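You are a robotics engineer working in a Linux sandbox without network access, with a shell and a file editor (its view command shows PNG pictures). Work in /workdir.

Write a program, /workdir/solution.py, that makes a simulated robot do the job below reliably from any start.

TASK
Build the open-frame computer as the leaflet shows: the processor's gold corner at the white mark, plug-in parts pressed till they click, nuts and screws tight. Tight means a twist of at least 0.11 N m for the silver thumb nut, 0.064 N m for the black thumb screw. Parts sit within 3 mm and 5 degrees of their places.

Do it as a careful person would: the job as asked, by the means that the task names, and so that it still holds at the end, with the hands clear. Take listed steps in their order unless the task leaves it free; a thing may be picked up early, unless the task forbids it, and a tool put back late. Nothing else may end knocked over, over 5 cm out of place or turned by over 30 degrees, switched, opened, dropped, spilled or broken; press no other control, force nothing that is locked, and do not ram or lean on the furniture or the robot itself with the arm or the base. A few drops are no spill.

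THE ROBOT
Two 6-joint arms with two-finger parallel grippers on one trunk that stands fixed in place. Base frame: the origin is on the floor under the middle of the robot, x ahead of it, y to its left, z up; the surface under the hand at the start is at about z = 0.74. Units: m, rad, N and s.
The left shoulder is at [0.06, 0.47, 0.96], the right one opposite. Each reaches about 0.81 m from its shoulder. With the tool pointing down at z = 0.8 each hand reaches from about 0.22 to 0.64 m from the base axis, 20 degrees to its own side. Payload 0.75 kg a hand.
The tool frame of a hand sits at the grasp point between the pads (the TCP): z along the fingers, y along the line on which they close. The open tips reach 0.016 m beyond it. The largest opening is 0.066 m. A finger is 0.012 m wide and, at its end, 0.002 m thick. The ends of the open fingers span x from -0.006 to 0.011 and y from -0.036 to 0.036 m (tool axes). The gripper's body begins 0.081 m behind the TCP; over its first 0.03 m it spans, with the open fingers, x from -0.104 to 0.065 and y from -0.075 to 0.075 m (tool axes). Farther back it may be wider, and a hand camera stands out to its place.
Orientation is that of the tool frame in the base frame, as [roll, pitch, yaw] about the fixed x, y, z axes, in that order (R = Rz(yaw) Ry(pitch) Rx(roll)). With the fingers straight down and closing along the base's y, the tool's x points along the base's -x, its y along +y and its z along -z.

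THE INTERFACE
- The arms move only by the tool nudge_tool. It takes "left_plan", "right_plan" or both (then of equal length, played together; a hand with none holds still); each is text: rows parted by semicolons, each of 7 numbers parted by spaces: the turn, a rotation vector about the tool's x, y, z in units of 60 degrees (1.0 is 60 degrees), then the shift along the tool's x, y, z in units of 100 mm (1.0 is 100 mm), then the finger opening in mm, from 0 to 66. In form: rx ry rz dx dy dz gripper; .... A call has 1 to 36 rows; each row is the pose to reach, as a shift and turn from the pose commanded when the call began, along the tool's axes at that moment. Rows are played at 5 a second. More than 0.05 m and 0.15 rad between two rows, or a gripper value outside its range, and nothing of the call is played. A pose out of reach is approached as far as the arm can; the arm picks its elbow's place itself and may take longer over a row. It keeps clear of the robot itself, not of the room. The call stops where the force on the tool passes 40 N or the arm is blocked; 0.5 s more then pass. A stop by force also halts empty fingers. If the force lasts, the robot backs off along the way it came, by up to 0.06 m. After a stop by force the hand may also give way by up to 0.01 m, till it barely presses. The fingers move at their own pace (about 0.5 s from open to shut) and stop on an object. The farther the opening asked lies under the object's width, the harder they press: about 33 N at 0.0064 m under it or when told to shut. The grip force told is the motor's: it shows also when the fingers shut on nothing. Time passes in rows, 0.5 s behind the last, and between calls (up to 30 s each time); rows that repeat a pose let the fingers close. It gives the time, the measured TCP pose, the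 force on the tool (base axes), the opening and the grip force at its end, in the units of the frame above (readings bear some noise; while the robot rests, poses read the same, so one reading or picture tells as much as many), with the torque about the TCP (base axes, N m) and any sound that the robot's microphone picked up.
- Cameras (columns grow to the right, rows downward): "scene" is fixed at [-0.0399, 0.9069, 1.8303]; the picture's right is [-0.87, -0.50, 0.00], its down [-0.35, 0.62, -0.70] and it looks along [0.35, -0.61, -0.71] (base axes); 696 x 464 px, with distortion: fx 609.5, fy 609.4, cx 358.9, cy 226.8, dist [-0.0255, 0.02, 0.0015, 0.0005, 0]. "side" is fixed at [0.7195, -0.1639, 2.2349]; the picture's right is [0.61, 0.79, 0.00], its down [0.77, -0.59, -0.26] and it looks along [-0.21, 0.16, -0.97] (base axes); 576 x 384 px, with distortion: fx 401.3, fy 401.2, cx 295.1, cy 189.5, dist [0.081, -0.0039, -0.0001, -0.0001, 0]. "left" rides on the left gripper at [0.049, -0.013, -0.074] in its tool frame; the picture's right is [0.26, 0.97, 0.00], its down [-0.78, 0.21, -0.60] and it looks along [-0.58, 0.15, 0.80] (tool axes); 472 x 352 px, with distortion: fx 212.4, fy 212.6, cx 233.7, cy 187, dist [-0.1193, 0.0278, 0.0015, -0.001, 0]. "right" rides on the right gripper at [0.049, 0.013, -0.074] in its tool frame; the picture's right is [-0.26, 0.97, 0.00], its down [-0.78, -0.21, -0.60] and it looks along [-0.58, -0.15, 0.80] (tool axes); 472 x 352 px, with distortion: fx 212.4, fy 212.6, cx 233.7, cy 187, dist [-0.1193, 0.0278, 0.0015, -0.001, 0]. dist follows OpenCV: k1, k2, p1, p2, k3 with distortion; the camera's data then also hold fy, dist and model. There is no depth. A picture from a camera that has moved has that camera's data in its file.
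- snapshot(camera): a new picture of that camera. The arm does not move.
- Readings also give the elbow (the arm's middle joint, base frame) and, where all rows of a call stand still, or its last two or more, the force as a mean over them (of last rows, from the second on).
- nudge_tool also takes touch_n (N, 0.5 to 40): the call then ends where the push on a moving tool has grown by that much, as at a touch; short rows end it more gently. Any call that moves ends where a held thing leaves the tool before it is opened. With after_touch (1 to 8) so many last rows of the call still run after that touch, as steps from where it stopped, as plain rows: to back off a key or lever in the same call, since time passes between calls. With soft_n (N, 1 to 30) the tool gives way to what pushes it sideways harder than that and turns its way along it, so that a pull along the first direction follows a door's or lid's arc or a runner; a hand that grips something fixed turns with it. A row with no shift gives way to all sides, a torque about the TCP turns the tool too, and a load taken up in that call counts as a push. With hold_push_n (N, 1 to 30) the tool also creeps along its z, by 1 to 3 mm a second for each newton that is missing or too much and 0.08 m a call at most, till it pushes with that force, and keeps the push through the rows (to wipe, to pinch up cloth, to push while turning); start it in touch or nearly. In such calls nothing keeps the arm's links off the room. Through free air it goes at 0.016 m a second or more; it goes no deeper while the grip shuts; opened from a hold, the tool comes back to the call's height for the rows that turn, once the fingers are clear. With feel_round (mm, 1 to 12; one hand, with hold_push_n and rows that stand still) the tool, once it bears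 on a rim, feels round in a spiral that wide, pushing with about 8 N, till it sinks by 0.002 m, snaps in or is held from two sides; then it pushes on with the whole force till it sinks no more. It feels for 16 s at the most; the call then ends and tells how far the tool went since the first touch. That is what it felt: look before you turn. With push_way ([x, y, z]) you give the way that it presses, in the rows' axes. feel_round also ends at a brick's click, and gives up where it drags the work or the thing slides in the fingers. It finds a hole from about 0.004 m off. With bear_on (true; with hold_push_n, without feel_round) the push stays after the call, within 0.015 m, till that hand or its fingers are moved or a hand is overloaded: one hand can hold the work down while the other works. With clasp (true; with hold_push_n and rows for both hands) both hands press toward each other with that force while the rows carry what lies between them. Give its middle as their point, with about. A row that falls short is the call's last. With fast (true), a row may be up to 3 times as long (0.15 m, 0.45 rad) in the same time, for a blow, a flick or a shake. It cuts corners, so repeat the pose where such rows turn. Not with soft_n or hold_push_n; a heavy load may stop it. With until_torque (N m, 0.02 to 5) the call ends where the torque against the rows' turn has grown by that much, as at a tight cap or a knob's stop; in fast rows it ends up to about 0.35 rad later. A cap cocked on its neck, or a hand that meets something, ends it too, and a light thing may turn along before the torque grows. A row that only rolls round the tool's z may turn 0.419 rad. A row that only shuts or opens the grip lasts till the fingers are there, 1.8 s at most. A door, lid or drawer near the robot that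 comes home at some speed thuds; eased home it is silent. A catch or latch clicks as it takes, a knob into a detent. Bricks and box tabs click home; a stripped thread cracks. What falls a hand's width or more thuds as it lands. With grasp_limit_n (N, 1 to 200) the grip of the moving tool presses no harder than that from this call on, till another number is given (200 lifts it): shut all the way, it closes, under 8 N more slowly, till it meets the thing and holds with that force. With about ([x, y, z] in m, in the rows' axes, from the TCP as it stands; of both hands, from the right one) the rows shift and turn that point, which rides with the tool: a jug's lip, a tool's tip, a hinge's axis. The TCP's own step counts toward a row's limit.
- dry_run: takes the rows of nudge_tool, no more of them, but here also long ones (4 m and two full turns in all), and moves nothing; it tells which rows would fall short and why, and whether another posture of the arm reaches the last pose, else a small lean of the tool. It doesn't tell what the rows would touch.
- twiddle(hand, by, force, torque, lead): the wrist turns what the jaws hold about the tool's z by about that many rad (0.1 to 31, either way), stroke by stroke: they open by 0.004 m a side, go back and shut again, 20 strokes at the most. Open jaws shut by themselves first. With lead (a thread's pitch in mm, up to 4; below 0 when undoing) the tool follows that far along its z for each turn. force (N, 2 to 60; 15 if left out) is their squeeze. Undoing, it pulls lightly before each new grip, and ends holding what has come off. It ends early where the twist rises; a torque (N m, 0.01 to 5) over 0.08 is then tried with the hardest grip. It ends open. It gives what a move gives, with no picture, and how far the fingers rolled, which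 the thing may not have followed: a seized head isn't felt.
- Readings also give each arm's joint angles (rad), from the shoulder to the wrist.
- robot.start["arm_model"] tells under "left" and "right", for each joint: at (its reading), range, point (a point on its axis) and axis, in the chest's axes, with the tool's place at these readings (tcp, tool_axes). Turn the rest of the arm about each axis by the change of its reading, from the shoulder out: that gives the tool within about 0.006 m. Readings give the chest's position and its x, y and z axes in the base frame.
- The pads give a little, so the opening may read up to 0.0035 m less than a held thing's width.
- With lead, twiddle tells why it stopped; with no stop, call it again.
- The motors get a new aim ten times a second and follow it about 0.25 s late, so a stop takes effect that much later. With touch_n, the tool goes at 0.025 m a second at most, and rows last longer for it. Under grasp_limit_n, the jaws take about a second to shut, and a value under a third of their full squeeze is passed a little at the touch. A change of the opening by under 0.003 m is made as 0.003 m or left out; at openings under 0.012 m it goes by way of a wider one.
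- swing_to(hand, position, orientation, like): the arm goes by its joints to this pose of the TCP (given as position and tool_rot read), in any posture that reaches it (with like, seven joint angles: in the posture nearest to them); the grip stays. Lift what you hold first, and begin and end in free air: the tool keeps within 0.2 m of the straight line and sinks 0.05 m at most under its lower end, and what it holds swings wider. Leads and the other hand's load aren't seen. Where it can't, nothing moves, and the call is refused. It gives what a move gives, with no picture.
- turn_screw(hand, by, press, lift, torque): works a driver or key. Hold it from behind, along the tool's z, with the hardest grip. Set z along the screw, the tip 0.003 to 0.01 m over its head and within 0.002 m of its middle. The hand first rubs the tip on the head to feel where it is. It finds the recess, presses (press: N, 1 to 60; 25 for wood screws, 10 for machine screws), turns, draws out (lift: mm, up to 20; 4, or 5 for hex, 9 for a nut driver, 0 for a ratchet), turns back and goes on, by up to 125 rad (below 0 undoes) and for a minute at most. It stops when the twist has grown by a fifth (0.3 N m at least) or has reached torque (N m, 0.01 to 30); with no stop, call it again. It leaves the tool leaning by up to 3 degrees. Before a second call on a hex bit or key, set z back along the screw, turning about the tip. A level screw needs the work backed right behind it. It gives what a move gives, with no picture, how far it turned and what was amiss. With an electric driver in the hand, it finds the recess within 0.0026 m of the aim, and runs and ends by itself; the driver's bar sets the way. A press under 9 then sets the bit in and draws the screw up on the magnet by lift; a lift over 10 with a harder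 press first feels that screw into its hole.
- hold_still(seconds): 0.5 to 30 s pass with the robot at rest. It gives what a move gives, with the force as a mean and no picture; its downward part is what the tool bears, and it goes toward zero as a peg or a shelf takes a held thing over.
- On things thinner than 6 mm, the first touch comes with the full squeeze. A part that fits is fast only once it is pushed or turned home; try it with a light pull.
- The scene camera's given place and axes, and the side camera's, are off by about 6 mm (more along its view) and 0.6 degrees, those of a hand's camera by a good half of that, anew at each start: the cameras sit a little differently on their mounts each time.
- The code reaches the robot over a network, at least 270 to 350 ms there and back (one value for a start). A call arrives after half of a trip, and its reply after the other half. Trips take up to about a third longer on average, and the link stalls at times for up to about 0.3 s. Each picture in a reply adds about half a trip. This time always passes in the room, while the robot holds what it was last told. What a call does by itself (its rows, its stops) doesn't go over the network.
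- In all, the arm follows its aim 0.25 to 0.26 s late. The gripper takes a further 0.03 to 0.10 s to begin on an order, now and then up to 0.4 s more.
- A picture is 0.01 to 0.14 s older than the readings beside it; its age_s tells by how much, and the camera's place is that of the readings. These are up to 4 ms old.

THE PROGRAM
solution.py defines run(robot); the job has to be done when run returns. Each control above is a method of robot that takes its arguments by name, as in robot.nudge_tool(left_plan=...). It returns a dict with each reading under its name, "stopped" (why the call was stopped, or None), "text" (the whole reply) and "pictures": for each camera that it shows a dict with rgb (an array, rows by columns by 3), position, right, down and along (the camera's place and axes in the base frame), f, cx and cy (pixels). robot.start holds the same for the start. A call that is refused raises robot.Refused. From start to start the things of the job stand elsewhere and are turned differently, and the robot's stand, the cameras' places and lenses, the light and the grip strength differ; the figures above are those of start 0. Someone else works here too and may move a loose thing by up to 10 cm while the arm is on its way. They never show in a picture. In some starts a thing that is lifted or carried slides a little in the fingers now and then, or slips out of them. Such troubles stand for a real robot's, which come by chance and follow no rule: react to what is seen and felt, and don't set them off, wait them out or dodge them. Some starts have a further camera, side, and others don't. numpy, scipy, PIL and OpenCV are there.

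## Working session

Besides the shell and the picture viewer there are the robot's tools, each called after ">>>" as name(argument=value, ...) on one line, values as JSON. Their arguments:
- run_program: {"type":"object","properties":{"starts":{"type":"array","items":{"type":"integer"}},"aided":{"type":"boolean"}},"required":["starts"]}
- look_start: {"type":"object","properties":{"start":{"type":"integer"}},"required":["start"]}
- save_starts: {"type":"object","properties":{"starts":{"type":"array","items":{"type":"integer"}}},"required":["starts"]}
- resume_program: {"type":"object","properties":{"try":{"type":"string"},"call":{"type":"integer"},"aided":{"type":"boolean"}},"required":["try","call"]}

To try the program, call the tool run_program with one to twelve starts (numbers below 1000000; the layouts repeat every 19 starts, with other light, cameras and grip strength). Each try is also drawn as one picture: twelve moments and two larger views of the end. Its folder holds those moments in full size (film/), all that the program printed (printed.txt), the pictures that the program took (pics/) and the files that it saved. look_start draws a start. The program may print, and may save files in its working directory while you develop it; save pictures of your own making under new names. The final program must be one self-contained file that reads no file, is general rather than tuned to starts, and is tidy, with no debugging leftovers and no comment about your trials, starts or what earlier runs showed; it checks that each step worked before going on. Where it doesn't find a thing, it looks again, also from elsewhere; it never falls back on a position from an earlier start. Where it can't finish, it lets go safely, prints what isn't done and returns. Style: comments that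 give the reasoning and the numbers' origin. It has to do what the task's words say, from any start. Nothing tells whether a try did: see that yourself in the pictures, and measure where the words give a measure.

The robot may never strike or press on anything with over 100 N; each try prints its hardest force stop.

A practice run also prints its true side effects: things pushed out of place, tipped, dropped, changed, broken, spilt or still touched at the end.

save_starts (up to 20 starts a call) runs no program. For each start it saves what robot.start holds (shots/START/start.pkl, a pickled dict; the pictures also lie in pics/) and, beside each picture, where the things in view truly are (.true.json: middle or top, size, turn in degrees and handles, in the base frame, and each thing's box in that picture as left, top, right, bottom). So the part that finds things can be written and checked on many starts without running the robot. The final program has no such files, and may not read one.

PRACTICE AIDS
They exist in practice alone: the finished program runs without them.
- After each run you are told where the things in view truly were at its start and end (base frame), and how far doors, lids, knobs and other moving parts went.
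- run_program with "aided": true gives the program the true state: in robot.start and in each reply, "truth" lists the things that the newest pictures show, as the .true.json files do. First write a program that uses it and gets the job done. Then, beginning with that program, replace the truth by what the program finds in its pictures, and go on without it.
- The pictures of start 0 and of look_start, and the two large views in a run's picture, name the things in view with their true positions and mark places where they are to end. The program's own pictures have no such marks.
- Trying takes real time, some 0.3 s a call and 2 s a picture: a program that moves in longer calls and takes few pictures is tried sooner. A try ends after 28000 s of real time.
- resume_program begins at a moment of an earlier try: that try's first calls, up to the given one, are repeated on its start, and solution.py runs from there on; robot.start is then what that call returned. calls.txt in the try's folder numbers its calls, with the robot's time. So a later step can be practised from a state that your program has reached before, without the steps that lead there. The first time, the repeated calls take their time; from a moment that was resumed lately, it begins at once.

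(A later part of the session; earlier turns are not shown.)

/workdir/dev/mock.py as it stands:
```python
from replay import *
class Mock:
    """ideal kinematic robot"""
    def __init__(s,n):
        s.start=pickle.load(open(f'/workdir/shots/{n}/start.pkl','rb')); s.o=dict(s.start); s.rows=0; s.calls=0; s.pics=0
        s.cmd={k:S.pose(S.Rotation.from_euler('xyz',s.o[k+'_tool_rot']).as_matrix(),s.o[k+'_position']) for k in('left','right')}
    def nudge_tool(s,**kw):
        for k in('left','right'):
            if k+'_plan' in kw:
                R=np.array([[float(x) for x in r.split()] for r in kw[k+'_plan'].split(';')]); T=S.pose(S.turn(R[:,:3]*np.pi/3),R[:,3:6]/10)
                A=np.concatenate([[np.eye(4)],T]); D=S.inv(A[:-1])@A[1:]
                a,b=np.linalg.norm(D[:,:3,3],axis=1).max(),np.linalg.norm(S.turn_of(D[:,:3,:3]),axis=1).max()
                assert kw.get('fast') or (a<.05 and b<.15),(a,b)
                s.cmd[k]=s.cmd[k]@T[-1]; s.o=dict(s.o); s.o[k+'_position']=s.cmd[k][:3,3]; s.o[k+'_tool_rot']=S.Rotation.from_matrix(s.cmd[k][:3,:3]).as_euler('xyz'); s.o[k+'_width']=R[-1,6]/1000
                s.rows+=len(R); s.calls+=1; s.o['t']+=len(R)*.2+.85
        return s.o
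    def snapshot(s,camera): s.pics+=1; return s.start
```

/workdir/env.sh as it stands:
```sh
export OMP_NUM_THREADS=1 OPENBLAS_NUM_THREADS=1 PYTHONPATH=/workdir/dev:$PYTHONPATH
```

```bash
cd /workdir; cat src/e_filter.py src/f_arm.py src/g_bench.py
```

```text
# ----------------------------------------------------------------------------------------------
# One Kalman filter holds all that is uncertain: the arms' errors, the cameras' mounts and the
# things' poses. Errors that a part and its place share then cancel when the two are compared.
# ----------------------------------------------------------------------------------------------

REST = spread(0.8, 0.25)  # the part of a hand's error that its joints' steady offsets leave over
FIT = spread(0.15, 0.15)  # what the shapes' own errors add to every fit


class Estimate:
    """A pose or six plain numbers, with its rows in the filter."""

    def __init__(self, value, first, size):
        self.value, self.rows = value, slice(first, first + 6)
        self.J = np.eye(size)[self.rows]


class Filter:
    SIZE = 6 * 26

    def __init__(self):
        self.estimates, self.P = [], np.zeros((self.SIZE, self.SIZE))

    def new(self, value, cov):
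        estimate = Estimate(value, 6 * len(self.estimates), self.SIZE)
        self.estimates.append(estimate)
        self.loosen(estimate, cov)
        return estimate

    def loosen(self, estimate, cov):
        self.P[estimate.rows, estimate.rows] += cov

    def redefine(self, estimate, value, J, cov):
        """Gives an estimate a new value, whose error is J times the old errors plus fresh noise."""
        rows = J @ self.P
        own = rows @ J.T + cov
        self.P[estimate.rows], self.P[:, estimate.rows] = rows, rows.T
        self.P[estimate.rows, estimate.rows] = own
        estimate.value = value

    def saved(self):
        return self.P.copy(), [e.value for e in self.estimates]

    def restore(self, saved):
        self.P = saved[0].copy()
        for e, value in zip(self.estimates, saved[1]):
            e.value = value

    def doubt(self, J):
        return J @ self.P @ J.T

    def update(self, J, cov, d, info):
        """Something that depends on the errors by J, and had covariance cov, was corrected by d with this information."""
        gain = self.P @ J.T @ np.linalg.inv(cov)
        self.P -= gain @ (cov - np.linalg.inv(np.linalg.inv(cov) + info)) @ gain.T
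        self.P = (self.P + self.P.T) / 2
        step = gain @ d
        for e in self.estimates:
            e.value = e.value + step[e.rows] if e.value.ndim == 1 else changed(e.value, step[e.rows])


# ----------------------------------------------------------------------------------------------
# An arm: its kinematics, where its hand truly is, and how to make its soft joints go somewhere.
# ----------------------------------------------------------------------------------------------

class Arm:
    # From robot.start['arm_model']: the upper arm is 0.3 m long with a 0.0595 m crank, the forearm
    # 0.3 m, and the TCP lies 0.2 m beyond the wrist. The joints are waist, shoulder, elbow, forearm
    # roll, wrist bend and wrist roll.
    UPPER, CRANK, FORE, HAND = np.hypot(0.0595, 0.3), np.arctan2(0.0595, 0.3), 0.3, 0.2
    OPEN = 66 * MM
    # Their ranges, less a margin; the elbow and the wrist are also kept from going straight.
    LOW = np.array([-1.9, -1.7, 0.5, -2.95, 0.25, -2.95])
    HIGH = np.array([1.9, 1.15, 2.9, 2.95, 2.1, 2.95])
    # Measured on the joints (rad): how far each gives for 1 N m, and the half width of its friction.
    # The signs let the joints' shares of a wobble largely cancel at the hand.
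    GIVE = np.array([9, 7, 9, 25, 22, 55]) * 1e-3
    FRICTION = np.array([8, 18, -18, -10, 10, -10]) * 1e-3
    # Fitted to the rest positions across the workspace: each joint's sag for the upper arm, forearm and hand.
    SAG = np.array([[0, 52, 0, 0, 0, 0], [0, 43, 37, 0, 0, 0], [0, 3, 4, 8.5, 6.7, 0]]) * 1e-3

    def __init__(self, robot, side, belief):
        self.robot, self.side, self.belief = robot, side, belief
        self.sign = 1 if side == 'left' else -1
        self.shoulder = np.array([0.06, 0.47 * self.sign, 0.96])
        self.held, self.reply = None, robot.start
        self.q = self.ik(self.reading())
        self.width, self.opening = robot.start[side + '_width'], self.OPEN
        # The readings are off mainly by a steady angle at each joint; the rest changes with the posture.
        self.offsets = belief.new(np.zeros(6), np.diag((np.array([1.2, 1.2, 1.2, 2.5, 1.8, 2.5]) * DEG) ** 2))
        self.rest = belief.new(np.zeros(6), REST)
        self.mount = belief.new(inv(self.reading()) @ camera_pose(robot.start['pictures'][side]), spread(3, 0.4))
        self.command = self.fk(self.q - self.sag(self.q))

    def links(self, q):
        """For joint angles: the turns of the waist, the forearm, the rolled forearm and the tool; the elbow, the wrist."""
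        q = np.moveaxis(q, -1, 0)
        waist = spin(2, q[0])
        fore = waist @ spin(1, q[1] + q[2])
        rolled = fore @ spin(2, q[3])
        elbow = self.shoulder + (waist @ spin(1, q[1] + self.CRANK))[..., 2] * self.UPPER
        return waist, fore, rolled, rolled @ spin(1, q[4]) @ spin(2, q[5]), elbow, elbow + fore[..., 2] * self.FORE

    def fk(self, q):
        *_, tool, _, wrist = self.links(q)
        return pose(tool, wrist + tool[..., 2] * self.HAND)

    def ik(self, T):
        """The elbow-up posture; a pose out of reach gets a straight elbow, which is outside LOW."""
        w = T[..., :3, 3] - T[..., :3, 2] * self.HAND - self.shoulder
        bend = np.arccos(np.clip(((w ** 2).sum(-1) - self.UPPER ** 2 - self.FORE ** 2) / (2 * self.UPPER * self.FORE), -1, 1))
        heading = np.arctan2(w[..., 1], w[..., 0])
        lean = (np.arctan2(np.hypot(w[..., 0], w[..., 1]), w[..., 2])
                - np.arctan2(self.FORE * np.sin(bend), self.UPPER + self.FORE * np.cos(bend)))
        M = (spin(2, heading) @ spin(1, lean + bend)).swapaxes(-1, -2) @ T[..., :3, :3]
        return np.stack([heading, lean - self.CRANK, bend + self.CRANK, np.arctan2(M[..., 1, 2], M[..., 0, 2]),
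                         np.arccos(np.clip(M[..., 2, 2], -1, 1)), np.arctan2(M[..., 2, 1], -M[..., 2, 0])], -1)

    def jacobian(self, q):
        waist, fore, rolled, tool, elbow, wrist = self.links(q)
        axes = np.array([Z, waist[:, 1], waist[:, 1], fore[:, 2], rolled[:, 1], tool[:, 2]])
        levers = wrist + tool[:, 2] * self.HAND - [self.shoulder, self.shoulder, elbow, wrist, wrist, wrist]
        return np.vstack([np.cross(axes, levers).T, axes.T])

    def leeway(self, q):
        return np.minimum(q - self.LOW, self.HIGH - q).min(-1)

    def reading(self):
        return pose(Rotation.from_euler('xyz', self.reply[self.side + '_tool_rot']).as_matrix(),
                    self.reply[self.side + '_position'])

    def hand_at(self, q):
        """Where the hand truly is when the joints read q."""
        return changed(self.fk(q + self.offsets.value), self.rest.value)

    def joints_for(self, hand):
        return self.ik(changed(hand, -self.rest.value)) - self.offsets.value

    @property
    def hand(self):
        return self.hand_at(self.q)

    def errors(self, q):
        """How the hand's true pose depends on the filter's errors."""
        return self.jacobian(q) @ self.offsets.J + self.rest.J

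    def carried(self, estimate, q):
        """The same for something that rides with the hand."""
        R = self.hand_at(q)[:3, :3]
        return lever(R @ estimate.value[:3, 3]) @ self.errors(q) + both(R) @ estimate.J

    def take(self, reply):
        """Takes in new readings. The unsteady part of the error is a new one after some 0.15 m or 0.6 rad."""
        before, self.reply = self.fk(self.q), reply
        self.q, self.width = self.ik(self.reading()), reply[self.side + '_width']
        step = change(before, self.reading())
        kept = np.exp(-norm(step[:3]) / 0.15 - norm(step[3:]) / 0.6)
        self.belief.redefine(self.rest, self.rest.value * kept, self.rest.J * kept, REST * (1 - kept ** 2))
        if self.held:
            self.belief.loosen(self.held.estimate, spread(0.5, 0.7) * (1 - kept))

    def sag(self, q):
        """How far the joints rest beyond their command, under the weight of the arm and of what it holds."""
        *_, tool, elbow, wrist = self.links(q)
        J = self.jacobian(q)
        moments = np.cross([elbow - self.shoulder, wrist - elbow, tool[:, 2]], -Z) @ J[3:]
        sag = (self.SAG * moments).sum(0)
        if self.held:
            weight = -Z * 9.81 * self.held.part.mass
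            arm = tool @ apply(self.held.estimate.value, self.held.part.centre)
            sag += self.GIVE * (J.T @ np.r_[weight, np.cross(arm, weight)])
        return sag

    def wobbling(self, rows, size, fade=6):
        """The rows with a wobble that fades out after them. It shakes each joint to the middle of its friction."""
        sizes = np.r_[np.ones(len(rows)), 1 - np.arange(1, fade + 1) / fade] * size
        return [*rows, *[rows[-1]] * fade] + self.FRICTION * (sizes * (-1) ** np.arange(len(sizes)))[:, None]

    def resync(self, share=1.0):
        """After a wobble in free air the joints rest at their command plus the sag, which tells what the command is."""
        self.command = changed(self.command, share * change(self.command, self.fk(self.q - self.sag(self.q))))

    def play(self, joints, opening=None, **options):
        """Sends commanded joint angles as rows, 36 to a call."""
        self.opening = self.opening if opening is None else opening
        poses = [self.command]
        for T in self.fk(np.array(joints)):
            back = change(T, poses[-1])
            count = 1 + int(max(norm(back[:3]) / 0.049, norm(back[3:]) / 0.148))  # the longest row allowed
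            poses += list(changed(T, np.arange(count)[::-1, None] / count * back))
        poses = np.array(poses[1:])
        for first in range(0, len(poses), 36):
            steps = inv(self.command) @ poses[first:first + 36]
            rows = np.c_[turn_of(steps[:, :3, :3]) / (60 * DEG), steps[:, :3, 3] / 0.1, [round(self.opening / MM, 2)] * len(steps)]
            plan = '; '.join(' '.join(f'{number:.6f}' for number in row) for row in rows)
            self.take(self.robot.nudge_tool(**{self.side + '_plan': plan}, **options))
            self.command = poses[first:first + 36][-1]
            if self.reply['stopped']:
                self.command = self.reading()
                return False
        return True


# ----------------------------------------------------------------------------------------------
# The bench: what lies where, as the hands' cameras have seen it.
# ----------------------------------------------------------------------------------------------

class Thing:
    def __init__(self, name, belief):
        self.name, self.kind = name, name.rstrip(' 12')
        self.estimate = belief.new(np.eye(4), 0)  # in the base frame; in the tool frame while an arm holds it
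        self.found, self.arm = False, None

    @property
    def part(self):
        return PARTS[self.kind]

    @property
    def T(self):
        return self.arm.hand @ self.estimate.value if self.arm else self.estimate.value

    @property
    def J(self):
        return self.arm.carried(self.estimate, self.arm.q) if self.arm else self.estimate.J


class Bench:
    def __init__(self, robot):
        self.robot, self.belief = robot, Filter()
        self.arms = [Arm(robot, side, self.belief) for side in ('left', 'right')]
        names = [kind + number for kind in PARTS for number in ((' 1', ' 2') if kind in ('nut', 'memory', 'screw') else ('',))]
        self.things = {name: Thing(name, self.belief) for name in names}

    def view(self, arm, picture=None):
        view = View(picture or self.robot.snapshot(camera=arm.side)['pictures'][arm.side])
        view.arm, view.q, view.postures = arm, arm.q, [(each, each.q, each.width) for each in self.arms]
        return self.refresh(view)

    def refresh(self, view):
        """Gives a view the latest poses: of its camera, and of every known shape but its own hand's body."""
        view.T = view.arm.hand_at(view.q) @ view.arm.mount.value
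        view.scene = {'table': (TABLE_TOP, np.eye(4)), 'stand': (STAND, np.eye(4))}
        view.scene.update({name: (thing.part.shape, thing.T) for name, thing in self.things.items() if thing.found})
        for arm, q, width in view.postures:
            view.scene[arm.side + ' fingers'] = (fingers(round(width / MM * 2) / 2), arm.hand_at(q))
            if arm is not view.arm:
                view.scene['other hand'] = (BODY, arm.hand_at(q))
        return view

    def fit(self, view, name, J):
        """Fits a shape whose pose has the errors J; returns the fit and the means to take it into the filter."""
        T = self.refresh(view).scene[name][1]
        carry = lever(T[:3, 3] - view.T[:3, 3])
        J = J - carry @ view.arm.carried(view.arm.mount, view.q)
        # The filter no longer holds the unsteady error of a hand that has moved on since the picture.
        cov = self.belief.doubt(J) + FIT + (0 if view.q is view.arm.q else 2 * carry @ REST @ carry.T)
        fit = Fit(view, name, T, cov)
        return fit, lambda: self.belief.update(J, cov, change(T, fit.T), fit.info)

    def track(self, thing, view, least=0.16):
        """Corrects a thing's pose by a view, if it fits there; returns the fit."""
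        fit, accept = self.fit(view, thing.name, thing.J)
        if fit.quality > least:
            accept()
        return fit

    def track_fingers(self, view):
        """The fingers in a hand's own picture tell how its camera sits."""
        fit, accept = self.fit(view, view.arm.side + ' fingers', view.arm.errors(view.q))
        if fit.quality > 0.2:
            accept()
        return fit

    def put(self, thing, T, cov, J=None):
        """Says where a loose thing is."""
        thing.found = True
        self.belief.redefine(thing.estimate, T, thing.estimate.J * 0 if J is None else J, cov)

    def put_on(self, thing, base, local, cov):
        T = base.T @ local
        self.put(thing, T, cov, lever(T[:3, 3] - base.T[:3, 3]) @ base.J)
```

```bash
cd /workdir; cat src/h_moves.py src/j_hand.py
```

```text
# ----------------------------------------------------------------------------------------------
# Moving about: what is free, a way there, and rows that the soft joints follow closely.
# ----------------------------------------------------------------------------------------------

class Trouble(Exception):
    """A step did not work."""


LINK = Shape(rod('hand', (0, 0), 38, (-30, 330), sides=8))


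@functools.lru_cache(maxsize=8)
def hand_cloud(opening_mm):
    """Points on the hand, each with the room that it needs: the fingertips none, the far parts more."""
    finger = Shape(FINGER + PAD)
    tip, root = finger.cloud(4 * MM), finger.cloud(10 * MM)
    one = np.vstack([tip[tip[:, 2] > 0], root[root[:, 2] <= 0]]) + Y * opening_mm / 2 * MM
    points = np.vstack([one, one * [1, -1, 1], BODY.cloud(22 * MM)])
    return points, np.clip(-points[:, 2] * 0.06, 0, 8 * MM)


def effort(q):
    """A price for a posture: the arm is clumsy with a nearly straight elbow or wrist, and near its limits."""
    leeway = np.minimum(q - Arm.LOW, Arm.HIGH - q)
    return np.where(leeway.min(-1) > 0, np.exp(-np.maximum(leeway, 0) / 0.25) @ [1, 1, 1.5, 1, 1.5, 1], np.inf)


def travel(a, b):
    """About how many seconds lie between two postures."""
    return (np.abs(b - a) * [2.2, 2, 1.6, 1.4, 1.4, 1.4]).max(-1)


class Mover(Bench):
    SAFE = 18 * MM  # the room kept on the way, where the ends allow it

    def __init__(self, robot):
        super().__init__(robot)
        self.floor = TABLE + 0.15  # nothing on the bench is taller; lowered once the bench has been seen

    def obstacles(self, arm, skip=(), other=True):
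        found = [(STAND, np.eye(4))] + [(t.part.shape, t.T) for t in self.things.values() if t.found and t.arm is not arm and t not in skip]
        if other:
            other = self.arms[arm is self.arms[0]]
            *_, elbow, wrist = other.links(other.q)
            found += [(BODY, other.hand), (fingers(round(other.width / MM)), other.hand),
                      *((LINK, pose(aligning(Z, b - a), a)) for a, b in ((other.shoulder, elbow), (elbow, wrist)))]
        return found

    def room(self, points, needs, obstacles):
        """For each set of points: the least gap, less what each point needs, to the table and the obstacles."""
        flat = points.reshape(-1, 3).astype(np.float32)
        # There may be a wall beyond the ends of the stand.
        gap = np.minimum(np.minimum(flat[:, 2] - self.floor, 0.635 - np.abs(flat[:, 1])), Shape.REACH)
        for shape, T in obstacles:
            corners = apply(T, shape.outline)
            low, high = corners.min(0) - Shape.REACH, corners.max(0) + Shape.REACH
            near = np.nonzero(flat[:, 2] < high[2])[0]
            near = near[((flat[near] > low) & (flat[near] < high)).all(1)]
            if len(near):
                gap[near] = np.minimum(gap[near], shape.gap(apply(inv(T), flat[near])))
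        return (gap.reshape(points.shape[:-1]) - needs).min(-1)

    def hand_room(self, arm, q, opening, obstacles, load=None):
        """The same for the arm in each of these postures; load is more points that ride with the hand."""
        points, needs = hand_cloud(round(opening / MM))
        if load is not None:
            points, needs = np.vstack([points, load]), np.r_[needs, np.zeros(len(load))]
        points = apply(arm.hand_at(q), points)
        *_, elbow, wrist = arm.links(q)
        forearm = elbow[:, None] + np.linspace(0.3, 1, 8)[:, None] * (wrist - elbow)[:, None]
        # The hand must also miss its own upper arm.
        upper = (elbow - arm.shoulder)[:, None]
        offset = points[:, ::4] - arm.shoulder
        along = np.clip((offset * upper).sum(2, keepdims=True) / arm.UPPER ** 2, 0, 1)
        return np.minimum.reduce([self.room(points, needs, obstacles), self.room(forearm, 0, obstacles) * 3 - 60 * MM,
                                  np.linalg.norm(offset - along * upper, axis=2).min(1) - 60 * MM])

    def path_room(self, arm, path):
        load = apply(arm.held.estimate.value, arm.held.part.cloud) if arm.held else None
        return self.hand_room(arm, path, arm.width, self.obstacles(arm), load)

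    @staticmethod
    def through(postures, seconds=0.06):
        """Postures close together along straight lines in the joints."""
        return np.vstack([postures[:1]] + [np.linspace(a, b, int(travel(a, b) / seconds) + 2)[1:]
                                           for a, b in zip(postures, postures[1:])])

    def is_free(self, arm, postures, end_rooms, safe):
        for seconds in (0.35, 0.06):
            path = self.through(postures, seconds)
            gone = np.r_[0, np.cumsum(travel(path[:-1], path[1:]))]
            gained = np.maximum(np.array([gone, gone[-1] - gone]) - 0.25, 0) * 1.5 * safe
            wanted = np.minimum((end_rooms[:, None] + gained).min(0) - 2 * MM, safe)
            if (self.path_room(arm, path) < wanted).any():
                return False
        return True

    def rising(self, arm, q):
        """Postures 2 cm apart that take the hand up: aslant where something is close, and inward as far as the reach calls for."""
        heights, T = np.arange(0, 0.21, 0.02)[:, None, None], arm.fk(q)
        inward = unit((arm.shoulder - T[:3, 3]) * [1, 1, 0]) * np.arange(0, 0.2, 0.005)[:, None]
        best = None
        for slant in (0 * X, *(rz(np.arange(0, 360, 45)) @ X / 2)):
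            options = arm.ik(moved(T, Z * heights + slant * np.minimum(heights, 0.06) + inward))
            way = [q, *(np.clip(o[np.argmax(o[:, 2] > arm.LOW[2])], arm.LOW, arm.HIGH) for o in options[1:])]
            rooms = np.minimum(self.path_room(arm, self.through(way[:6], 0.08)[1:]), 12 * MM)
            if best is None or rooms.min() + rooms.mean() > best[0]:
                best = rooms.min() + rooms.mean(), way
            if (np.diff(rooms) > -0.5 * MM).all():
                break
        return best[1]

    def route(self, arm, goal):
        """Postures to pass on a free way to the goal: straight, else over the top, else by a random detour."""
        end_rooms = self.path_room(arm, np.array([arm.q, goal]))
        if self.is_free(arm, [arm.q, goal], end_rooms, self.SAFE):
            return [arm.q, goal]
        ups, downs = self.rising(arm, arm.q), self.rising(arm, goal)
        ways = [ups[:a + 1] + downs[b::-1] for a, b in itertools.product((0, 2, 4, 6, 10), repeat=2)]
        ways.sort(key=lambda way: travel(np.array(way[:-1]), np.array(way[1:])).sum())
        for a, b in RANDOM.integers(11, size=(40, 2)):
            middle = (ups[a] + downs[b]) / 2 + RANDOM.normal(size=6) * [0.4, 0.3, 0.3, 0.5, 0.4, 0.5]
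            ways.append([*ups[:a + 1], np.clip(middle, arm.LOW, arm.HIGH), *downs[b::-1]])
        for safe, way in itertools.product((self.SAFE, self.SAFE / 3, 0), ways):
            if self.is_free(arm, way, end_rooms, safe):
                return way
        raise Trouble('no free way for the arm')

    def follow(self, arm, path, speeds, opening=None, wobble=0):
        """Plays a fine path at these speeds (m a row). Each joint is led by its friction in the way that it goes."""
        poses = arm.fk(path)
        shift = np.linalg.norm(np.diff(poses[:, :3, 3], axis=0), axis=1)
        angle = np.linalg.norm(turn_of(poses[1:, :3, :3] @ poses[:-1, :3, :3].swapaxes(1, 2)), axis=1)
        time = np.maximum(np.maximum(shift / speeds, angle / np.minimum(0.11, speeds * 6)), travel(path[:-1], path[1:]) / 0.25)
        time = np.r_[0, np.cumsum(time + 1e-6)]
        ticks = np.linspace(0, time[-1], int(time[-1]) + 2)
        rows = np.stack([np.interp(ticks, time, joint) for joint in path.T], 1)
        lead = np.tanh(np.diff(rows, axis=0) / 1.5e-3) * np.abs(arm.FRICTION) * 0.75
        rows = [q - arm.sag(q) for q in rows[1:]]
        if wobble:
            rows = arm.wobbling(rows, wobble)
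        else:
            rows = [*(rows + lead), rows[-1] + lead[-1], rows[-1]]
        return arm.play(rows, opening)

    def go(self, arm, goal, opening=None):
        """To a posture by a free way, slower where there is little room."""
        path = self.through(self.route(arm, goal))
        speeds = np.clip(self.path_room(arm, path)[1:] * 1.8, 10 * MM, 40 * MM)
        if not self.follow(arm, path, speeds, opening):
            raise Trouble('the arm was stopped on its way: ' + arm.reply['stopped'])

    def park(self, arm):
        """Folds an arm up over its own end of the bench."""
        goal = np.array([0.0, -0.55, 1.9, 0.0, 1.5, 0.0])
        if travel(arm.q, goal) > 0.1:
            self.go(arm, goal)

    def clear_for(self, arm, *places):
        """Takes the other arm away if it is near these places."""
        other = self.arms[arm is self.arms[0]]
        if not other.held and min(norm((other.hand[:3, 3] - place)[:2]) for place in places) < 0.33:
            self.park(other)

    def note(self, *words):
        pass

    def slide(self, arm, hand, speed=12 * MM, opening=None, wobble=0):
        """Takes the hand straight to a pose."""
        step = change(arm.hand, hand)
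        shares = np.linspace(0, 1, 3 + int(norm(step[:3]) / (4 * MM) + norm(step[3:]) / 0.03))
        path = arm.joints_for(changed(arm.hand, shares[:, None] * step))
        if arm.leeway(path).min() < -0.15:
            raise Trouble('a straight move is out of reach')
        return self.follow(arm, path, speed, opening, wobble)

    def viewpoint(self, arm, target, distance, elevations=(75, 60, 45), points=None, price=None, skip=None):
        """A posture that shows the target in the half of the picture that the fingers leave free."""
        azimuth, elevation, roll = (a.ravel() * DEG for a in np.meshgrid(np.arange(0, 360, 20), elevations, np.arange(0, 360, 20)))
        R = spin(2, azimuth) @ spin(1, np.pi / 2 + elevation) @ spin(2, roll)
        cameras = pose(R @ aligning([0, -0.25, 1], Z), target - R[..., 2] * distance)
        q = arm.joints_for(cameras @ inv(arm.mount.value))
        cost = effort(q) + 0.3 * travel(arm.q, q) + 0.3 * (elevations[0] * DEG - elevation) + (price(cameras) if price else 0)
        obstacles, best = self.obstacles(arm, [skip]), None
        order = np.argsort(cost)[:np.isfinite(cost).sum()]
        for first in range(0, len(order), 30):
            batch = order[first:first + 30]
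            for k in batch[self.path_room(arm, q[batch]) > 15 * MM]:
                hidden = 0 if points is None else self.hidden(cameras[k, :3, 3], points, obstacles)
                if best is None or cost[k] + 4 * hidden < best[0]:
                    best = cost[k] + 4 * hidden, q[k]
            if best and (best[0] < cost[batch[-1]] or first > 200):
                break
        if best is None:
            raise Trouble('no place to look from')
        return best[1]

    @staticmethod
    def hidden(eye, points, obstacles):
        """The share of the points that an eye cannot see."""
        covered = np.zeros(len(points), bool)
        for shape, T in obstacles:
            hit, depth, *_ = shape.cast(apply(inv(T), eye), (points - eye) @ T[:3, :3])
            covered[hit[depth < 0.96]] = True
        return covered.mean()


# ----------------------------------------------------------------------------------------------
# Taking a part and setting it down.
# ----------------------------------------------------------------------------------------------

Leg = collections.namedtuple('Leg', 'cost arm grip width opening goal')


def backed(hand, distance):
    return hand @ pose(p=-Z * distance)


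class Handler(Finder):
    BACK = 45 * MM  # a hand comes and leaves along its fingers by this much

    def grip_costs(self, arm, part, T):
        """For a part at poses T (n): the hand's poses and a price for each grip (n x grips), by reach alone."""
        hands = T[:, None] @ part.grips
        cost = sum(effort(arm.joints_for(h)) for h in (hands, backed(hands, self.BACK), moved(hands, Z * 45 * MM))) / 3
        return hands, cost + 2 * np.maximum(hands[..., 2, 2] + 0.5, 0)

    def grip_room(self, arm, hand, width, obstacles, margins):
        """The widest of some openings that fits at a grip, and the room that it leaves."""
        q = arm.joints_for(np.array([backed(hand, d) for d in (0, 8 * MM, 20 * MM, self.BACK)]))
        rooms = [(self.hand_room(arm, q, opening, obstacles).min(), opening)
                 for opening in np.minimum(width + 2 * MM * np.array(margins), arm.OPEN)]
        return max(rooms, key=lambda r: min(r[0], 3 * MM) + 0.1 * r[1])

    def legs(self, thing, start, goals, arms, count=1):
        """The cheapest ways to take a thing at one pose and let go of it at one of some others."""
        part, options, found = thing.part, [], []
        for arm in arms:
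            hands, take = self.grip_costs(arm, part, start[None])
            ends, give = self.grip_costs(arm, part, goals)
            cost = take + give + part.prices
            options += [(cost[g, k], arm, k, g, hands[0, k], ends[g, k]) for g, k in zip(*np.nonzero(np.isfinite(cost)))]

        @functools.cache
        def obstacles(arm):
            return self.obstacles(arm, [thing], other=False)

        takes = {}
        for cost, arm, k, g, hand, end in sorted(options, key=lambda o: o[0])[:1500]:
            if len(found) >= count and found[count - 1].cost < cost:
                break
            if (arm, k) not in takes:
                takes[arm, k] = self.grip_room(arm, hand, part.widths[k], obstacles(arm) + [(part.shape, start)], (10, 7, 5))
            room, opening = takes[arm, k]
            if room > -0.5 * MM:
                rooms = np.array([room, min(self.grip_room(arm, end, part.widths[k], obstacles(arm), (m,))[0] for m in (0, 4))])
                if rooms[1] > -MM:
                    found.append(Leg(cost + np.exp(-rooms / (2 * MM)).sum(), arm, part.grips[k], part.widths[k], opening, goals[g]))
                    found.sort(key=lambda leg: leg.cost)
        return found[:count]

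    def settle(self, arm, wanted, things, sideways, upward, tries=5):
        """Brings the hand to the pose wanted(), which gets better known with each look at these things.

        Each wobble leaves the joints a little elsewhere, by some 0.5 mm sideways and 2 mm in height.
        """
        def miss():
            off = change(arm.hand, wanted())
            self.note('settle', off[:3] / MM, off[3:] / DEG)
            return max((norm(off[:2]) + 0.02 * norm(off[3:])) / sideways, abs(off[2]) / upward)

        seen = None
        for attempt in range(tries):
            self.slide(arm, wanted(), wobble=1.6)
            arm.resync(0.8 / (attempt + 1))
            if seen is None or norm(arm.hand[:3, 3] - seen) > 4 * MM:
                view, seen = self.glance(arm, *things), arm.hand[:3, 3]
                self.note('fits', [(fit.quality, fit.weight) for fit in view.fits])
            if miss() < 1 + 0.15 * attempt:
                break
        return view

    def fingers_to(self, arm, opening, rows=2):
        arm.play([arm.ik(arm.command)] * rows, opening)

    def pick(self, thing, leg):
        arm = leg.arm
        self.clear_for(arm, thing.T[:3, 3], leg.goal[:3, 3])
        self.go(arm, arm.joints_for(backed(thing.T @ leg.grip, self.BACK)), arm.OPEN)
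        view = self.glance(arm, thing)
        self.note('before', view.fits[0].quality)
        if view.fits[0].quality < 0.16:
            raise Trouble(f'the {thing.kind} is not where it was')
        arm.opening = leg.opening
        depth = 16 * MM - apply(inv(leg.grip), thing.part.cloud)[:, 2].clip(-0.01).min()
        self.settle(arm, lambda: backed(thing.T @ leg.grip, depth + 5 * MM), [thing], 2.5 * MM, 5 * MM, 2)
        self.settle(arm, lambda: thing.T @ leg.grip, [thing], 1.2 * MM, max(0.8 * MM, depth / 6), 7)
        self.fingers_to(arm, max(leg.width - 12 * MM, 0), 4)
        self.note('shut', arm.width, leg.width)
        if not -5.5 * MM < arm.width - leg.width < 3 * MM:
            raise Trouble(f'the fingers missed the {thing.kind}')
        self.attach(thing, arm, leg.grip)
        self.slide(arm, moved(arm.hand, Z * self.lift(thing)), 10 * MM)
        self.note('lifted', arm.width, self.glance(arm, thing).fits[0].quality, change(inv(leg.grip), thing.estimate.value) / np.repeat([MM, DEG], 3))

    def lift(self, thing):
        """How far a thing has to rise to be free of what is round it."""
        heights = np.arange(20, 65, 5) * MM
        points = apply(moved(thing.T, heights[:, None] * Z), thing.part.cloud)
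        rooms = self.room(points, 0, self.obstacles(thing.arm or self.arms[0], [thing], other=False))
        return heights[np.argmax(np.minimum(rooms, 12 * MM))]

    def attach(self, thing, arm, grip):
        """From here on the thing rides with the hand. Shutting has turned its faces to the pads and centred it."""
        hand, T = arm.hand, thing.T
        J = both(hand[:3, :3].T) @ (thing.J - lever(T[:3, 3] - hand[:3, 3]) @ arm.errors(arm.q))
        local = inv(hand) @ T
        face = (local @ grip)[:3, 1]
        local = turned(local, turn_of(aligning(face, Y)), np.zeros(3))
        local = moved(local, -Y * (local @ grip)[1, 3])
        about = lever(local[:3, 3])
        keep = about @ np.diag([1, 0, 1, 0, 1, 0]) @ np.linalg.inv(about)
        self.belief.redefine(thing.estimate, local, keep @ J, about @ spread(np.array([1, 0.8, 1]), np.array([1.2, 3, 1.2])) @ about.T)
        thing.arm, arm.held = arm, thing

    def detach(self, arm):
        thing = arm.held
        self.put(thing, thing.T, spread(1.5, 2), thing.J)
        thing.arm = arm.held = None

    def hand_for(self, arm, T):
        """The hand's pose that puts what it holds at T."""
        return T @ inv(arm.held.estimate.value)

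    def push(self, arm, hand, forces, point, wobble=1.2):
        """Aims at a pose and leans beyond it, so that the soft joints give these forces (one a row) through a point."""
        forces = np.array(forces, float)
        q = np.broadcast_to(arm.joints_for(hand), (len(forces), 6))
        wrenches = np.c_[forces, np.cross(point - arm.hand[:3, 3], forces)]
        rows = q - arm.sag(q[-1]) + wrenches @ arm.jacobian(q[-1]) * arm.GIVE
        return arm.play(arm.wobbling(rows, wobble, 4) if wobble else rows)
```

```bash
cd /workdir; cat src/i_find.py dev/wrap.py dev/show.py
```

```text
# ----------------------------------------------------------------------------------------------
# Finding things.
# ----------------------------------------------------------------------------------------------

# Where each part stands in its holder, if it is there.
HOLDERS = {
    'processor': ('left tray', at(-115.4, 55.5, 14.4)), 'heat shield': ('left tray', at(-55, 55, 6)),
    'memory 1': ('left tray', at(-50, -40, 6)), 'memory 2': ('left tray', at(-50, -88, 6)),
    'disk': ('left tray', at(100, -75, 6)), 'socket frame': ('right tray', at(-50, 45, 14)),
    'sound card': ('right tray', at(20.1, -8.2, 7)), 'fan': ('left tray', at(10, 50, 6)),
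    'cooler': ('left tray', at(114.5, 50, 6)), 'graphics card': ('right tray', at(90.6, 23.9, 7))}


@functools.cache
def as_sought(name):
    """A holder is plain grey, so it is sought together with the parts that are always in it."""
    solids = PARTS[name].shape.solids
    for other, (holder, T) in list(HOLDERS.items())[:7]:
        if holder == name:
            solids = solids + placed(PARTS[other.rstrip(' 12')].shape.solids, T[:3, 3] / MM)
    return Part(Shape(solids)) if name.endswith('tray') else PARTS[name]


Guess = collections.namedtuple('Guess', 'merit T belief')


class Finder(Mover):
    GOOD = 0.38  # the merit of a right guess is 0.4 to 0.75, that of a wrong one mostly under 0.35

    def evidence(self, views):
        return [Evidence(self.refresh(view)) for view in views]

    def oddness(self, thing):
        """From 0 to 2: how far a loose thing is from lying as it can, and how deep it is in something else."""
        tilt = np.arccos(np.clip((thing.part.rests @ (thing.T @ thing.part.likes)[:, 2, :3].T).max(), -1, 1))
        points = apply(thing.T, thing.part.cloud)
        gaps = [points[:, 2] - TABLE, *(t.part.shape.gap(apply(inv(t.T), points))
                                        for t in self.things.values() if t.found and t is not thing)]
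        return np.clip(tilt / (25 * DEG) - 0.3, 0, 1) + np.clip(abs(np.min(gaps)) / (6 * MM) - 0.5, 0, 1)

    def weigh(self, thing, evidence, T, cov, J=None):
        """Tries a pose in the views that show most of it. Its merit is mainly the share of edges that fit."""
        before, shape = self.belief.saved(), thing.part.shape
        self.put(thing, T, cov, J)
        seen = np.array([e.score(shape, T[None])[1][0] for e in evidence])
        fits = [self.track(thing, evidence[k].view, 0.1) for k in np.argsort(-seen)[:3] if seen[k] >= 0.15 * seen.max()]
        gain, pixels = np.sum([e.score(shape, (e.T @ inv(self.refresh(e.view).T) @ thing.T)[None]) for e in evidence], 0)[:, 0]
        edges = sum(fit.quality * fit.weight for fit in fits) / (sum(fit.weight for fit in fits) + 10)
        merit = edges + 0.06 * gain / (pixels + 30) - (0.1 * self.oddness(thing) if thing.part.loose else 0)
        guess = Guess(merit, thing.T, self.belief.saved())
        self.belief.restore(before)
        thing.found = False
        return guess

    def guesses(self, thing, evidence, places, count=6):
        """Poses near these places, the best first."""
        part = as_sought(thing.kind)
        if part.loose:
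            yaws, cov = np.arange(0, 360, 15), spread(0.1 * part.shape.radius / MM + 1.5, 9)
        else:  # These stand flat on the table and roughly face the robot.
            yaws, cov = np.arange(-45, 46, 15), spread(np.array([20, 20, 0.3]), np.array([0.1, 0.1, 5]))
        found = sorted((search(part, evidence, place, count, yaws) for place in places), key=lambda poses: -poses[0][0])
        found = [[(score, T) for score, T in poses if part.loose or T[0, 0] > 0.6] for poses in found]
        poses = [T for rank, poses in enumerate(found) for _, T in poses[:max(1, count - 3 * rank)]]
        return sorted((self.weigh(thing, evidence, T, cov) for T in poses), key=lambda guess: -guess.merit)

    def adopt(self, thing, guess, least):
        if guess.merit > least:
            self.belief.restore(guess.belief)
            thing.found = True
        return thing.found

    def in_holder(self, thing):
        holder, local = HOLDERS[thing.name]
        holder = self.things[holder]
        return holder.T @ local, spread(1.2, 1.5), lever(holder.T[:3, :3] @ local[:3, 3]) @ holder.J

    def glance(self, arm, *things):
        """A picture from where the hand is. The fixed things in it tell where that is; then the named things are fitted."""
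        view = self.view(arm)
        for name in ('frame', 'left tray', 'right tray'):
            if self.things[name].found:
                self.track(self.things[name], view, 0.3)
        view.fits = [self.track(thing, view) for thing in things]
        return view

    def look(self, target, distance, elevations=(75, 60, 45), points=None, earlier=(), arms=None, skip=None):
        """Looks at a place with the hand that is better placed, and from another side than in the earlier views."""
        def price(cameras):
            ways = -cameras[:, :3, 2]
            return sum(2.5 * np.exp((ways @ -view.T[:3, 2] - 1) / 0.12) for view in earlier)

        arms = arms or sorted(self.arms, key=lambda arm: norm(arm.shoulder - target))
        for arm, farther in itertools.product(arms, (0, 0.04, 0.1)):
            if not arm.held:
                with contextlib.suppress(Trouble):
                    self.clear_for(arm, target)
                    self.go(arm, self.viewpoint(arm, target, distance + farther, elevations, points, price, skip), arm.OPEN)
                    return self.glance(arm)
        raise Trouble('no place to look from')

    def seek(self, thing, region, views=()):
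        """Finds a loose thing: from afar, then from near by and from other sides until one pose clearly wins."""
        thing.found, views, part = False, list(views), thing.part
        distance = np.clip(0.115 + 1.5 * part.shape.radius, 0, 0.27)
        low, high = np.array(region)
        spots = (low + (high - low) * share for share in itertools.cycle([(0.5, 0.5), (0.3, 0.8), (0.7, 0.2), (0.3, 0.2), (0.7, 0.8)]))
        for attempt in range(11):
            guesses, near = [], []
            if views:
                evidence = self.evidence(views[-4:])
                guesses = self.guesses(thing, evidence, seeds(part.shape, evidence, region, 3 if part.shape.radius > 0.03 else 5))
            if guesses:
                best = guesses[0]
                middle = apply(best.T, part.shape.centre)
                near = [view for view in views if hasattr(view, 'aim') and norm(view.aim - middle) < 0.02 + part.shape.radius / 2]
                rival = max((g.merit for g in guesses if apart(part, g.T, best.T) > 0.45), default=0)
                self.note('seek', thing.name, attempt, best.merit, rival, len(near), middle, best.T[2, :3])
                if near and best.merit - rival > (0.12, 0.06, 0)[min(len(near), 3) - 1] and self.adopt(thing, best, self.GOOD - 0.02 * len(near)):
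                    return
            if guesses and best.merit > 0.2 and len(near) < 3:
                # While the hand goes there, the guess stands in as an obstacle.
                self.put(thing, best.T, spread(5, 5))
                points = apply(best.T, part.cloud[::7])
                views.append(self.look(middle, distance, points=points[points[:, 2] > middle[2]], earlier=near, skip=thing))
                views[-1].aim, thing.found = middle, False
            else:
                views.append(self.look(np.r_[next(spots), TABLE], 0.27, (80, 65), earlier=views[-2:]))
        raise Trouble(f'the {thing.kind} was not found')

    def find_fixed(self, name, region, views, least):
        thing = self.things[name]
        for attempt in range(4):
            evidence = self.evidence(views[-4:])
            guesses = self.guesses(thing, evidence, seeds(as_sought(name).shape, evidence, region, 2), 5)
            if guesses and self.adopt(thing, guesses[0], least):
                return
            views.append(self.look(np.r_[np.mean(region, 0), TABLE], 0.36, (70, 55), earlier=views[-2:]))
        raise Trouble(f'the {name} was not found')

    def survey(self):
        """Looks over the bench from above the tallest thing, and finds everything on it."""
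        views = {arm: [self.view(arm, self.robot.start['pictures'][arm.side])] for arm in self.arms}
        for arm in self.arms:
            self.track_fingers(views[arm][0])
            views[arm].append(self.look(np.array([0.41, 0.06 * arm.sign, TABLE]), 0.36, (70, 60), arms=[arm]))
            self.track_fingers(views[arm][1])
            if arm.side == 'left':
                self.find_fixed('frame', ((0.25, -0.25), (0.6, 0.25)), views[arm], 0.5)
            middle = apply(self.things['frame'].T, FRAME.centre)[:2]
            for shift, distance, elevations in (((0, 0.31), 0.36, (80, 70)), ((0.17, 0.33), 0.34, (65, 55))):
                views[arm].append(self.look(np.r_[middle + shift * np.array([1, arm.sign]), TABLE], distance, elevations, arms=[arm]))
            beside = middle + [0, 0.31 * arm.sign]
            self.find_fixed(arm.side + ' tray', (beside - 0.12, beside + 0.12), views[arm], 0.42)
            evidence = self.evidence(views[arm][1:])
            for name, (holder, _) in HOLDERS.items():
                if holder == arm.side + ' tray':
                    self.adopt(self.things[name], self.weigh(self.things[name], evidence, *self.in_holder(self.things[name])), 0.22)
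        left, right = self.arms
        for name, region, arm, least in (('leaflet', ((0.6, -0.5), (0.9, 0.1)), right, 0.8), ('cloth', ((0.6, -0.1), (0.95, 0.5)), left, 0.2)):
            with contextlib.suppress(Trouble):
                self.find_fixed(name, region, views[arm][:], least)
        for thing in sorted(self.things.values(), key=lambda thing: -thing.part.shape.radius):
            if thing.part.loose and not thing.found and not thing.part.round:
                arm = self.arms[HOLDERS.get(thing.name, ['right'])[0].startswith('right')]
                self.seek(thing, self.home_region(thing), views[arm])
        self.floor = TABLE

    def home_region(self, thing):
        """Round the holder that a part belongs to, as far as it may have tumbled."""
        holder, local = HOLDERS.get(thing.name, ('right tray', at(-120, 0, 0)))
        place = (self.things[holder].T @ local)[:2, 3]
        reach = (0.2, 0.2) if thing.name in HOLDERS else (0.13, 0.22)
        return np.maximum(place - reach, (0.17, -0.6)), np.minimum(place + reach, (0.8, 0.6))


# ---- development wrapper ----
import pickle, os, time, traceback, glob, json
START = int(os.getcwd().split('start')[-1].split('_')[0]) if 'start' in os.getcwd() else -1
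def fmt(w):
    if isinstance(w, (float, np.floating)): return '%.3g' % w
    if isinstance(w, (list, tuple, np.ndarray)): return '[' + ' '.join(fmt(x) if not isinstance(x, (float, np.floating)) else '%g' % round(float(x), 3 if np.abs(np.array(w, float)).max() < 1 else 1) for x in w) + ']'
    return str(w)
class Tap:
    def __init__(s, robot):
        s.robot, s.start, s.n, s.t = robot, robot.start, 0, robot.start['t']
        s.log = open('log.txt', 'w'); s.calls = open('calls.pkl', 'wb'); s.Refused = getattr(robot, 'Refused', Exception); s.truth = {}
    def __getattr__(s, name):
        def call(**kw):
            r = getattr(s.robot, name)(**kw); s.n += 1; s.t = r.get('t') or s.t; s.last = r
            for t in r.get('truth') or []:
                if isinstance(t, dict): s.truth.setdefault(t['name'], []).append((s.t, t))
            extra = [l for l in r.get('text', '').split('\n') if l and not l.startswith(('t:', 'left', 'right', 'chest', 'stops so far'))]
            if name != 'snapshot' and (extra or r.get('stopped')): s.say('  *', name, r.get('stopped'), ' / '.join(extra)[:400])
            pickle.dump((s.n, name, kw, {k: v for k, v in r.items() if k != 'pictures'}), s.calls); s.calls.flush()
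            return r
        return call
    def say(s, *w): s.log.write('%d %.0f ' % (s.n, s.t) + ' '.join(fmt(x) for x in w) + '\n'); s.log.flush()
def snapshot_state(B):
    return dict(belief=B.belief.saved(), floor=B.floor, things={k: (t.found, t.arm and t.arm.side, {a: b for a, b in vars(t).items() if a not in ('estimate', 'arm', 'found')}) for k, t in B.things.items()},
                arms=[{a: b for a, b in vars(arm).items() if isinstance(b, (np.ndarray, float, int))} for arm in B.arms])
def restore_state(B, st):
    B.belief.restore(st['belief']); B.floor = st['floor']
    for arm, d in zip(B.arms, st['arms']): vars(arm).update(d); arm.held = None
    for k, (f, side, d) in st['things'].items():
        t = B.things[k]; vars(t).update(d); t.found = f; t.arm = side and B.arms[side == 'right']
        if t.arm: t.arm.held = t
def make(cls, robot):
    tap = Tap(robot); resumed = robot.start['t'] > 0; os.makedirs('/workdir/states', exist_ok=True)
    if resumed: tap.start = pickle.load(open(f'/workdir/shots/{START % 19}/start.pkl', 'rb'))
    class Dev(cls):
        def note(s, *w): tap.say(*w)
        def view(s, arm, picture=None):
            picture = picture or s.robot.snapshot(camera=arm.side)['pictures'][arm.side]
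            pickle.dump(dict(n=tap.n, side=arm.side, pic=picture, state=snapshot_state(s)), views); views.flush()
            return super().view(arm, picture)
        def mark(s, label):
            s.fingers_to(s.arms[0], s.arms[0].opening, 1)
            pickle.dump((label, snapshot_state(s)), open(f'/workdir/states/{START}_{tap.t:.1f}.pkl', 'wb')); tap.say('MARK', label)
    views = open('views.pkl', 'wb'); B = Dev(tap); B.label = None; B.tap = tap
    if resumed:
        f = min(glob.glob(f'/workdir/states/{START}_*.pkl'), key=lambda f: abs(float(f.split('_')[-1][:-4]) - robot.start['t']))
        B.label, st = pickle.load(open(f, 'rb')); restore_state(B, st); tap.say('resumed', f, B.label)
        for arm in B.arms: arm.reply = robot.start
    return B
"""show.py RUN n,n,n [names] [half] : pictures of a run with the fitted models"""
from replay import *
from mock import Mock
import os
S=build.load('z'); _c=os.getcwd(); os.chdir('/tmp'); exec(open('/workdir/dev/wrap.py').read(),S.__dict__); os.chdir(_c)
import replay; replay.S=S
def records(f):
    with open(f,'rb') as h:
        while True:
            try: yield pickle.load(h)
            except EOFError: return
def rundir(r): return r if os.path.isdir(r) else glob.glob(f'/workdir/runs/*{r.split("_")[0]}_start{r.split("_")[1]}')[0]
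def views(r): return {v['n']:v for v in records(rundir(r)+'/views.pkl')}
def calls(r): return {c[0]:c for c in records(rundir(r)+'/calls.pkl')}
def bench(r,rec,cls=None):
    B=(cls or getattr(S,'Builder',S.Handler))(Mock(int(rundir(r).split('start')[-1].split('_')[0])%19)); S.restore_state(B,rec['state']); return B,B.arms[rec['side']=='right']
def zoomed(v,p,names,half=.05,size=380):
    px,d=v.project(np.array(p)); r=half*v.f/d; sc=size/2/r; k=4 if sc>3 else 2
    im=overlay(v,names,k) if names else cv2.resize((255*(v.rgb/255.)**(1/1.4)).astype(np.uint8),None,fx=k,fy=k,interpolation=cv2.INTER_CUBIC); c=(px+.5)*k
    return np.ascontiguousarray(cv2.warpAffine(im,np.array([[sc/k,0,size/2-c[0]*sc/k],[0,sc/k,size/2-c[1]*sc/k]]),(size,size))[::-1,::-1])
def grid(ims,cols=4):
    ims=list(ims)
    while len(ims)%cols and len(ims)>cols: ims.append(ims[0]*0)
    save(np.vstack([np.hstack(ims[i:i+cols]) for i in range(0,len(ims),cols)]))
def label(im,t): cv2.putText(im,str(t),(4,16),0,.55,(255,255,0),1); return im
def truths(r,name):
    for n,c in calls(r).items():
        for t in c[3].get('truth') or []:
            if name in t['name']: yield n,t['centre'],t['yaw'],t['tilt']
if __name__=='__main__':
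    ims=[]; names=sys.argv[2].split(','); half=float(sys.argv[3])/1000
    for spec in sys.argv[1].split('+'):
        r,ns=spec.split(':'); V=views(r)
        for n in map(int,ns.split(',')):
            B,arm=bench(r,V[n]); B.robot.snapshot=lambda camera:{'pictures':{camera:V[n]['pic']}}
            th=[B.things[k] for k in names]; v=B.refresh(B.glance(arm,*[t for t in th if t.found]))
            nm=[k for k in names if k in v.scene] if len(sys.argv)<5 else []
            ims.append(label(zoomed(v,S.apply(th[0].T,th[0].part.shape.centre),nm,half) if half else np.ascontiguousarray(overlay(v,nm or [arm.side+' fingers'],1)[::-1,::-1][40:-40,40:-40]),f'{r} {n}'))
    grid(ims,4 if half else 3)
```

```bash
cd /workdir; . ./env.sh; python3 dev/show.py 16_48:92,97,100,164,186,189,192,196,213,215,217,166 fan,cooler 0 raw; grep -n "pop\|snap\b" runs/016_start48/log.txt; sed -n '190,197p' runs/016_start48/calls.txt | cut -c1-200
```

```text
125:157 377   * nudge_tool None heard: snap
158:194 461   * nudge_tool None heard: pop
159:195 463   * nudge_tool None heard: snap
196:239 548   * nudge_tool None heard: snap
190 453.9 s nudge_tool
191 456.2 s nudge_tool
192 456.5 s snapshot
193 459.5 s nudge_tool
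194 461.0 s nudge_tool
195 463.0 s nudge_tool
196 463.4 s snapshot
197 465.8 s nudge_toolTraceback (most recent call last):
  File "/workdir/dev/show.py", line 35, in <module>
    B,arm=bench(r,V[n]); B.robot.snapshot=lambda camera:{'pictures':{camera:V[n]['pic']}}
                  ~^^^
KeyError: 97
```

View /tmp/a.png

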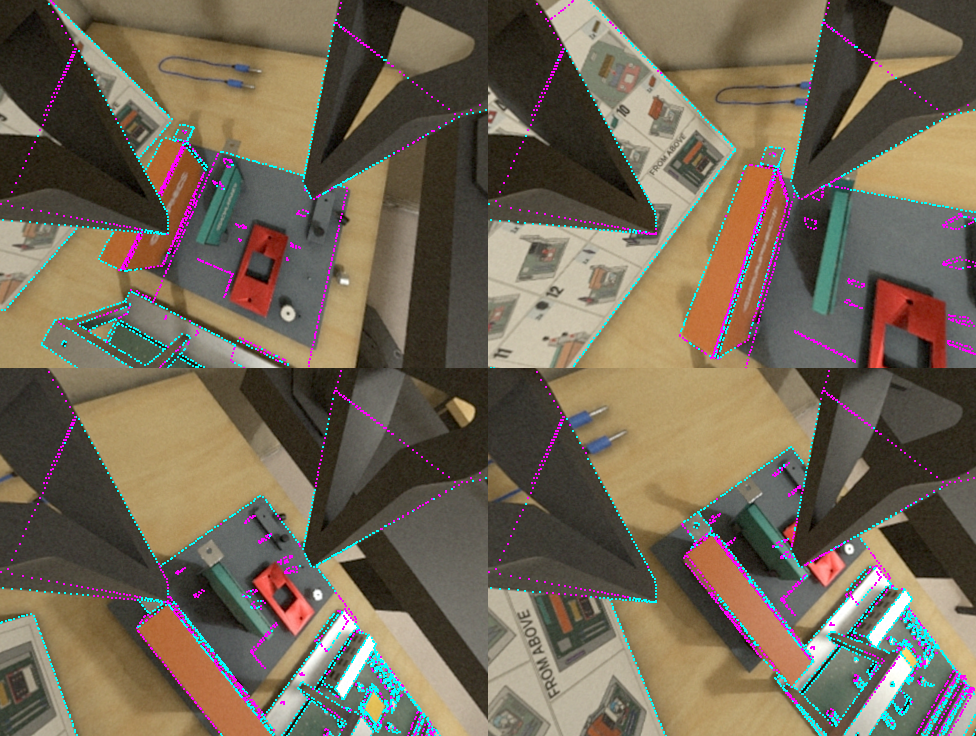

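```bash
cd /workdir; . ./env.sh; sed -i 's/        for n in map(int,ns.split(.,.)):/        for n in (min(V,key=lambda k:abs(k-int(x))) for x in ns.split(",")):/' dev/show.py; python3 dev/show.py 16_48:92,95,97,100,186,189,192,196,213,215,217,166 fan,cooler 0 raw
```

```text
(no output)
```

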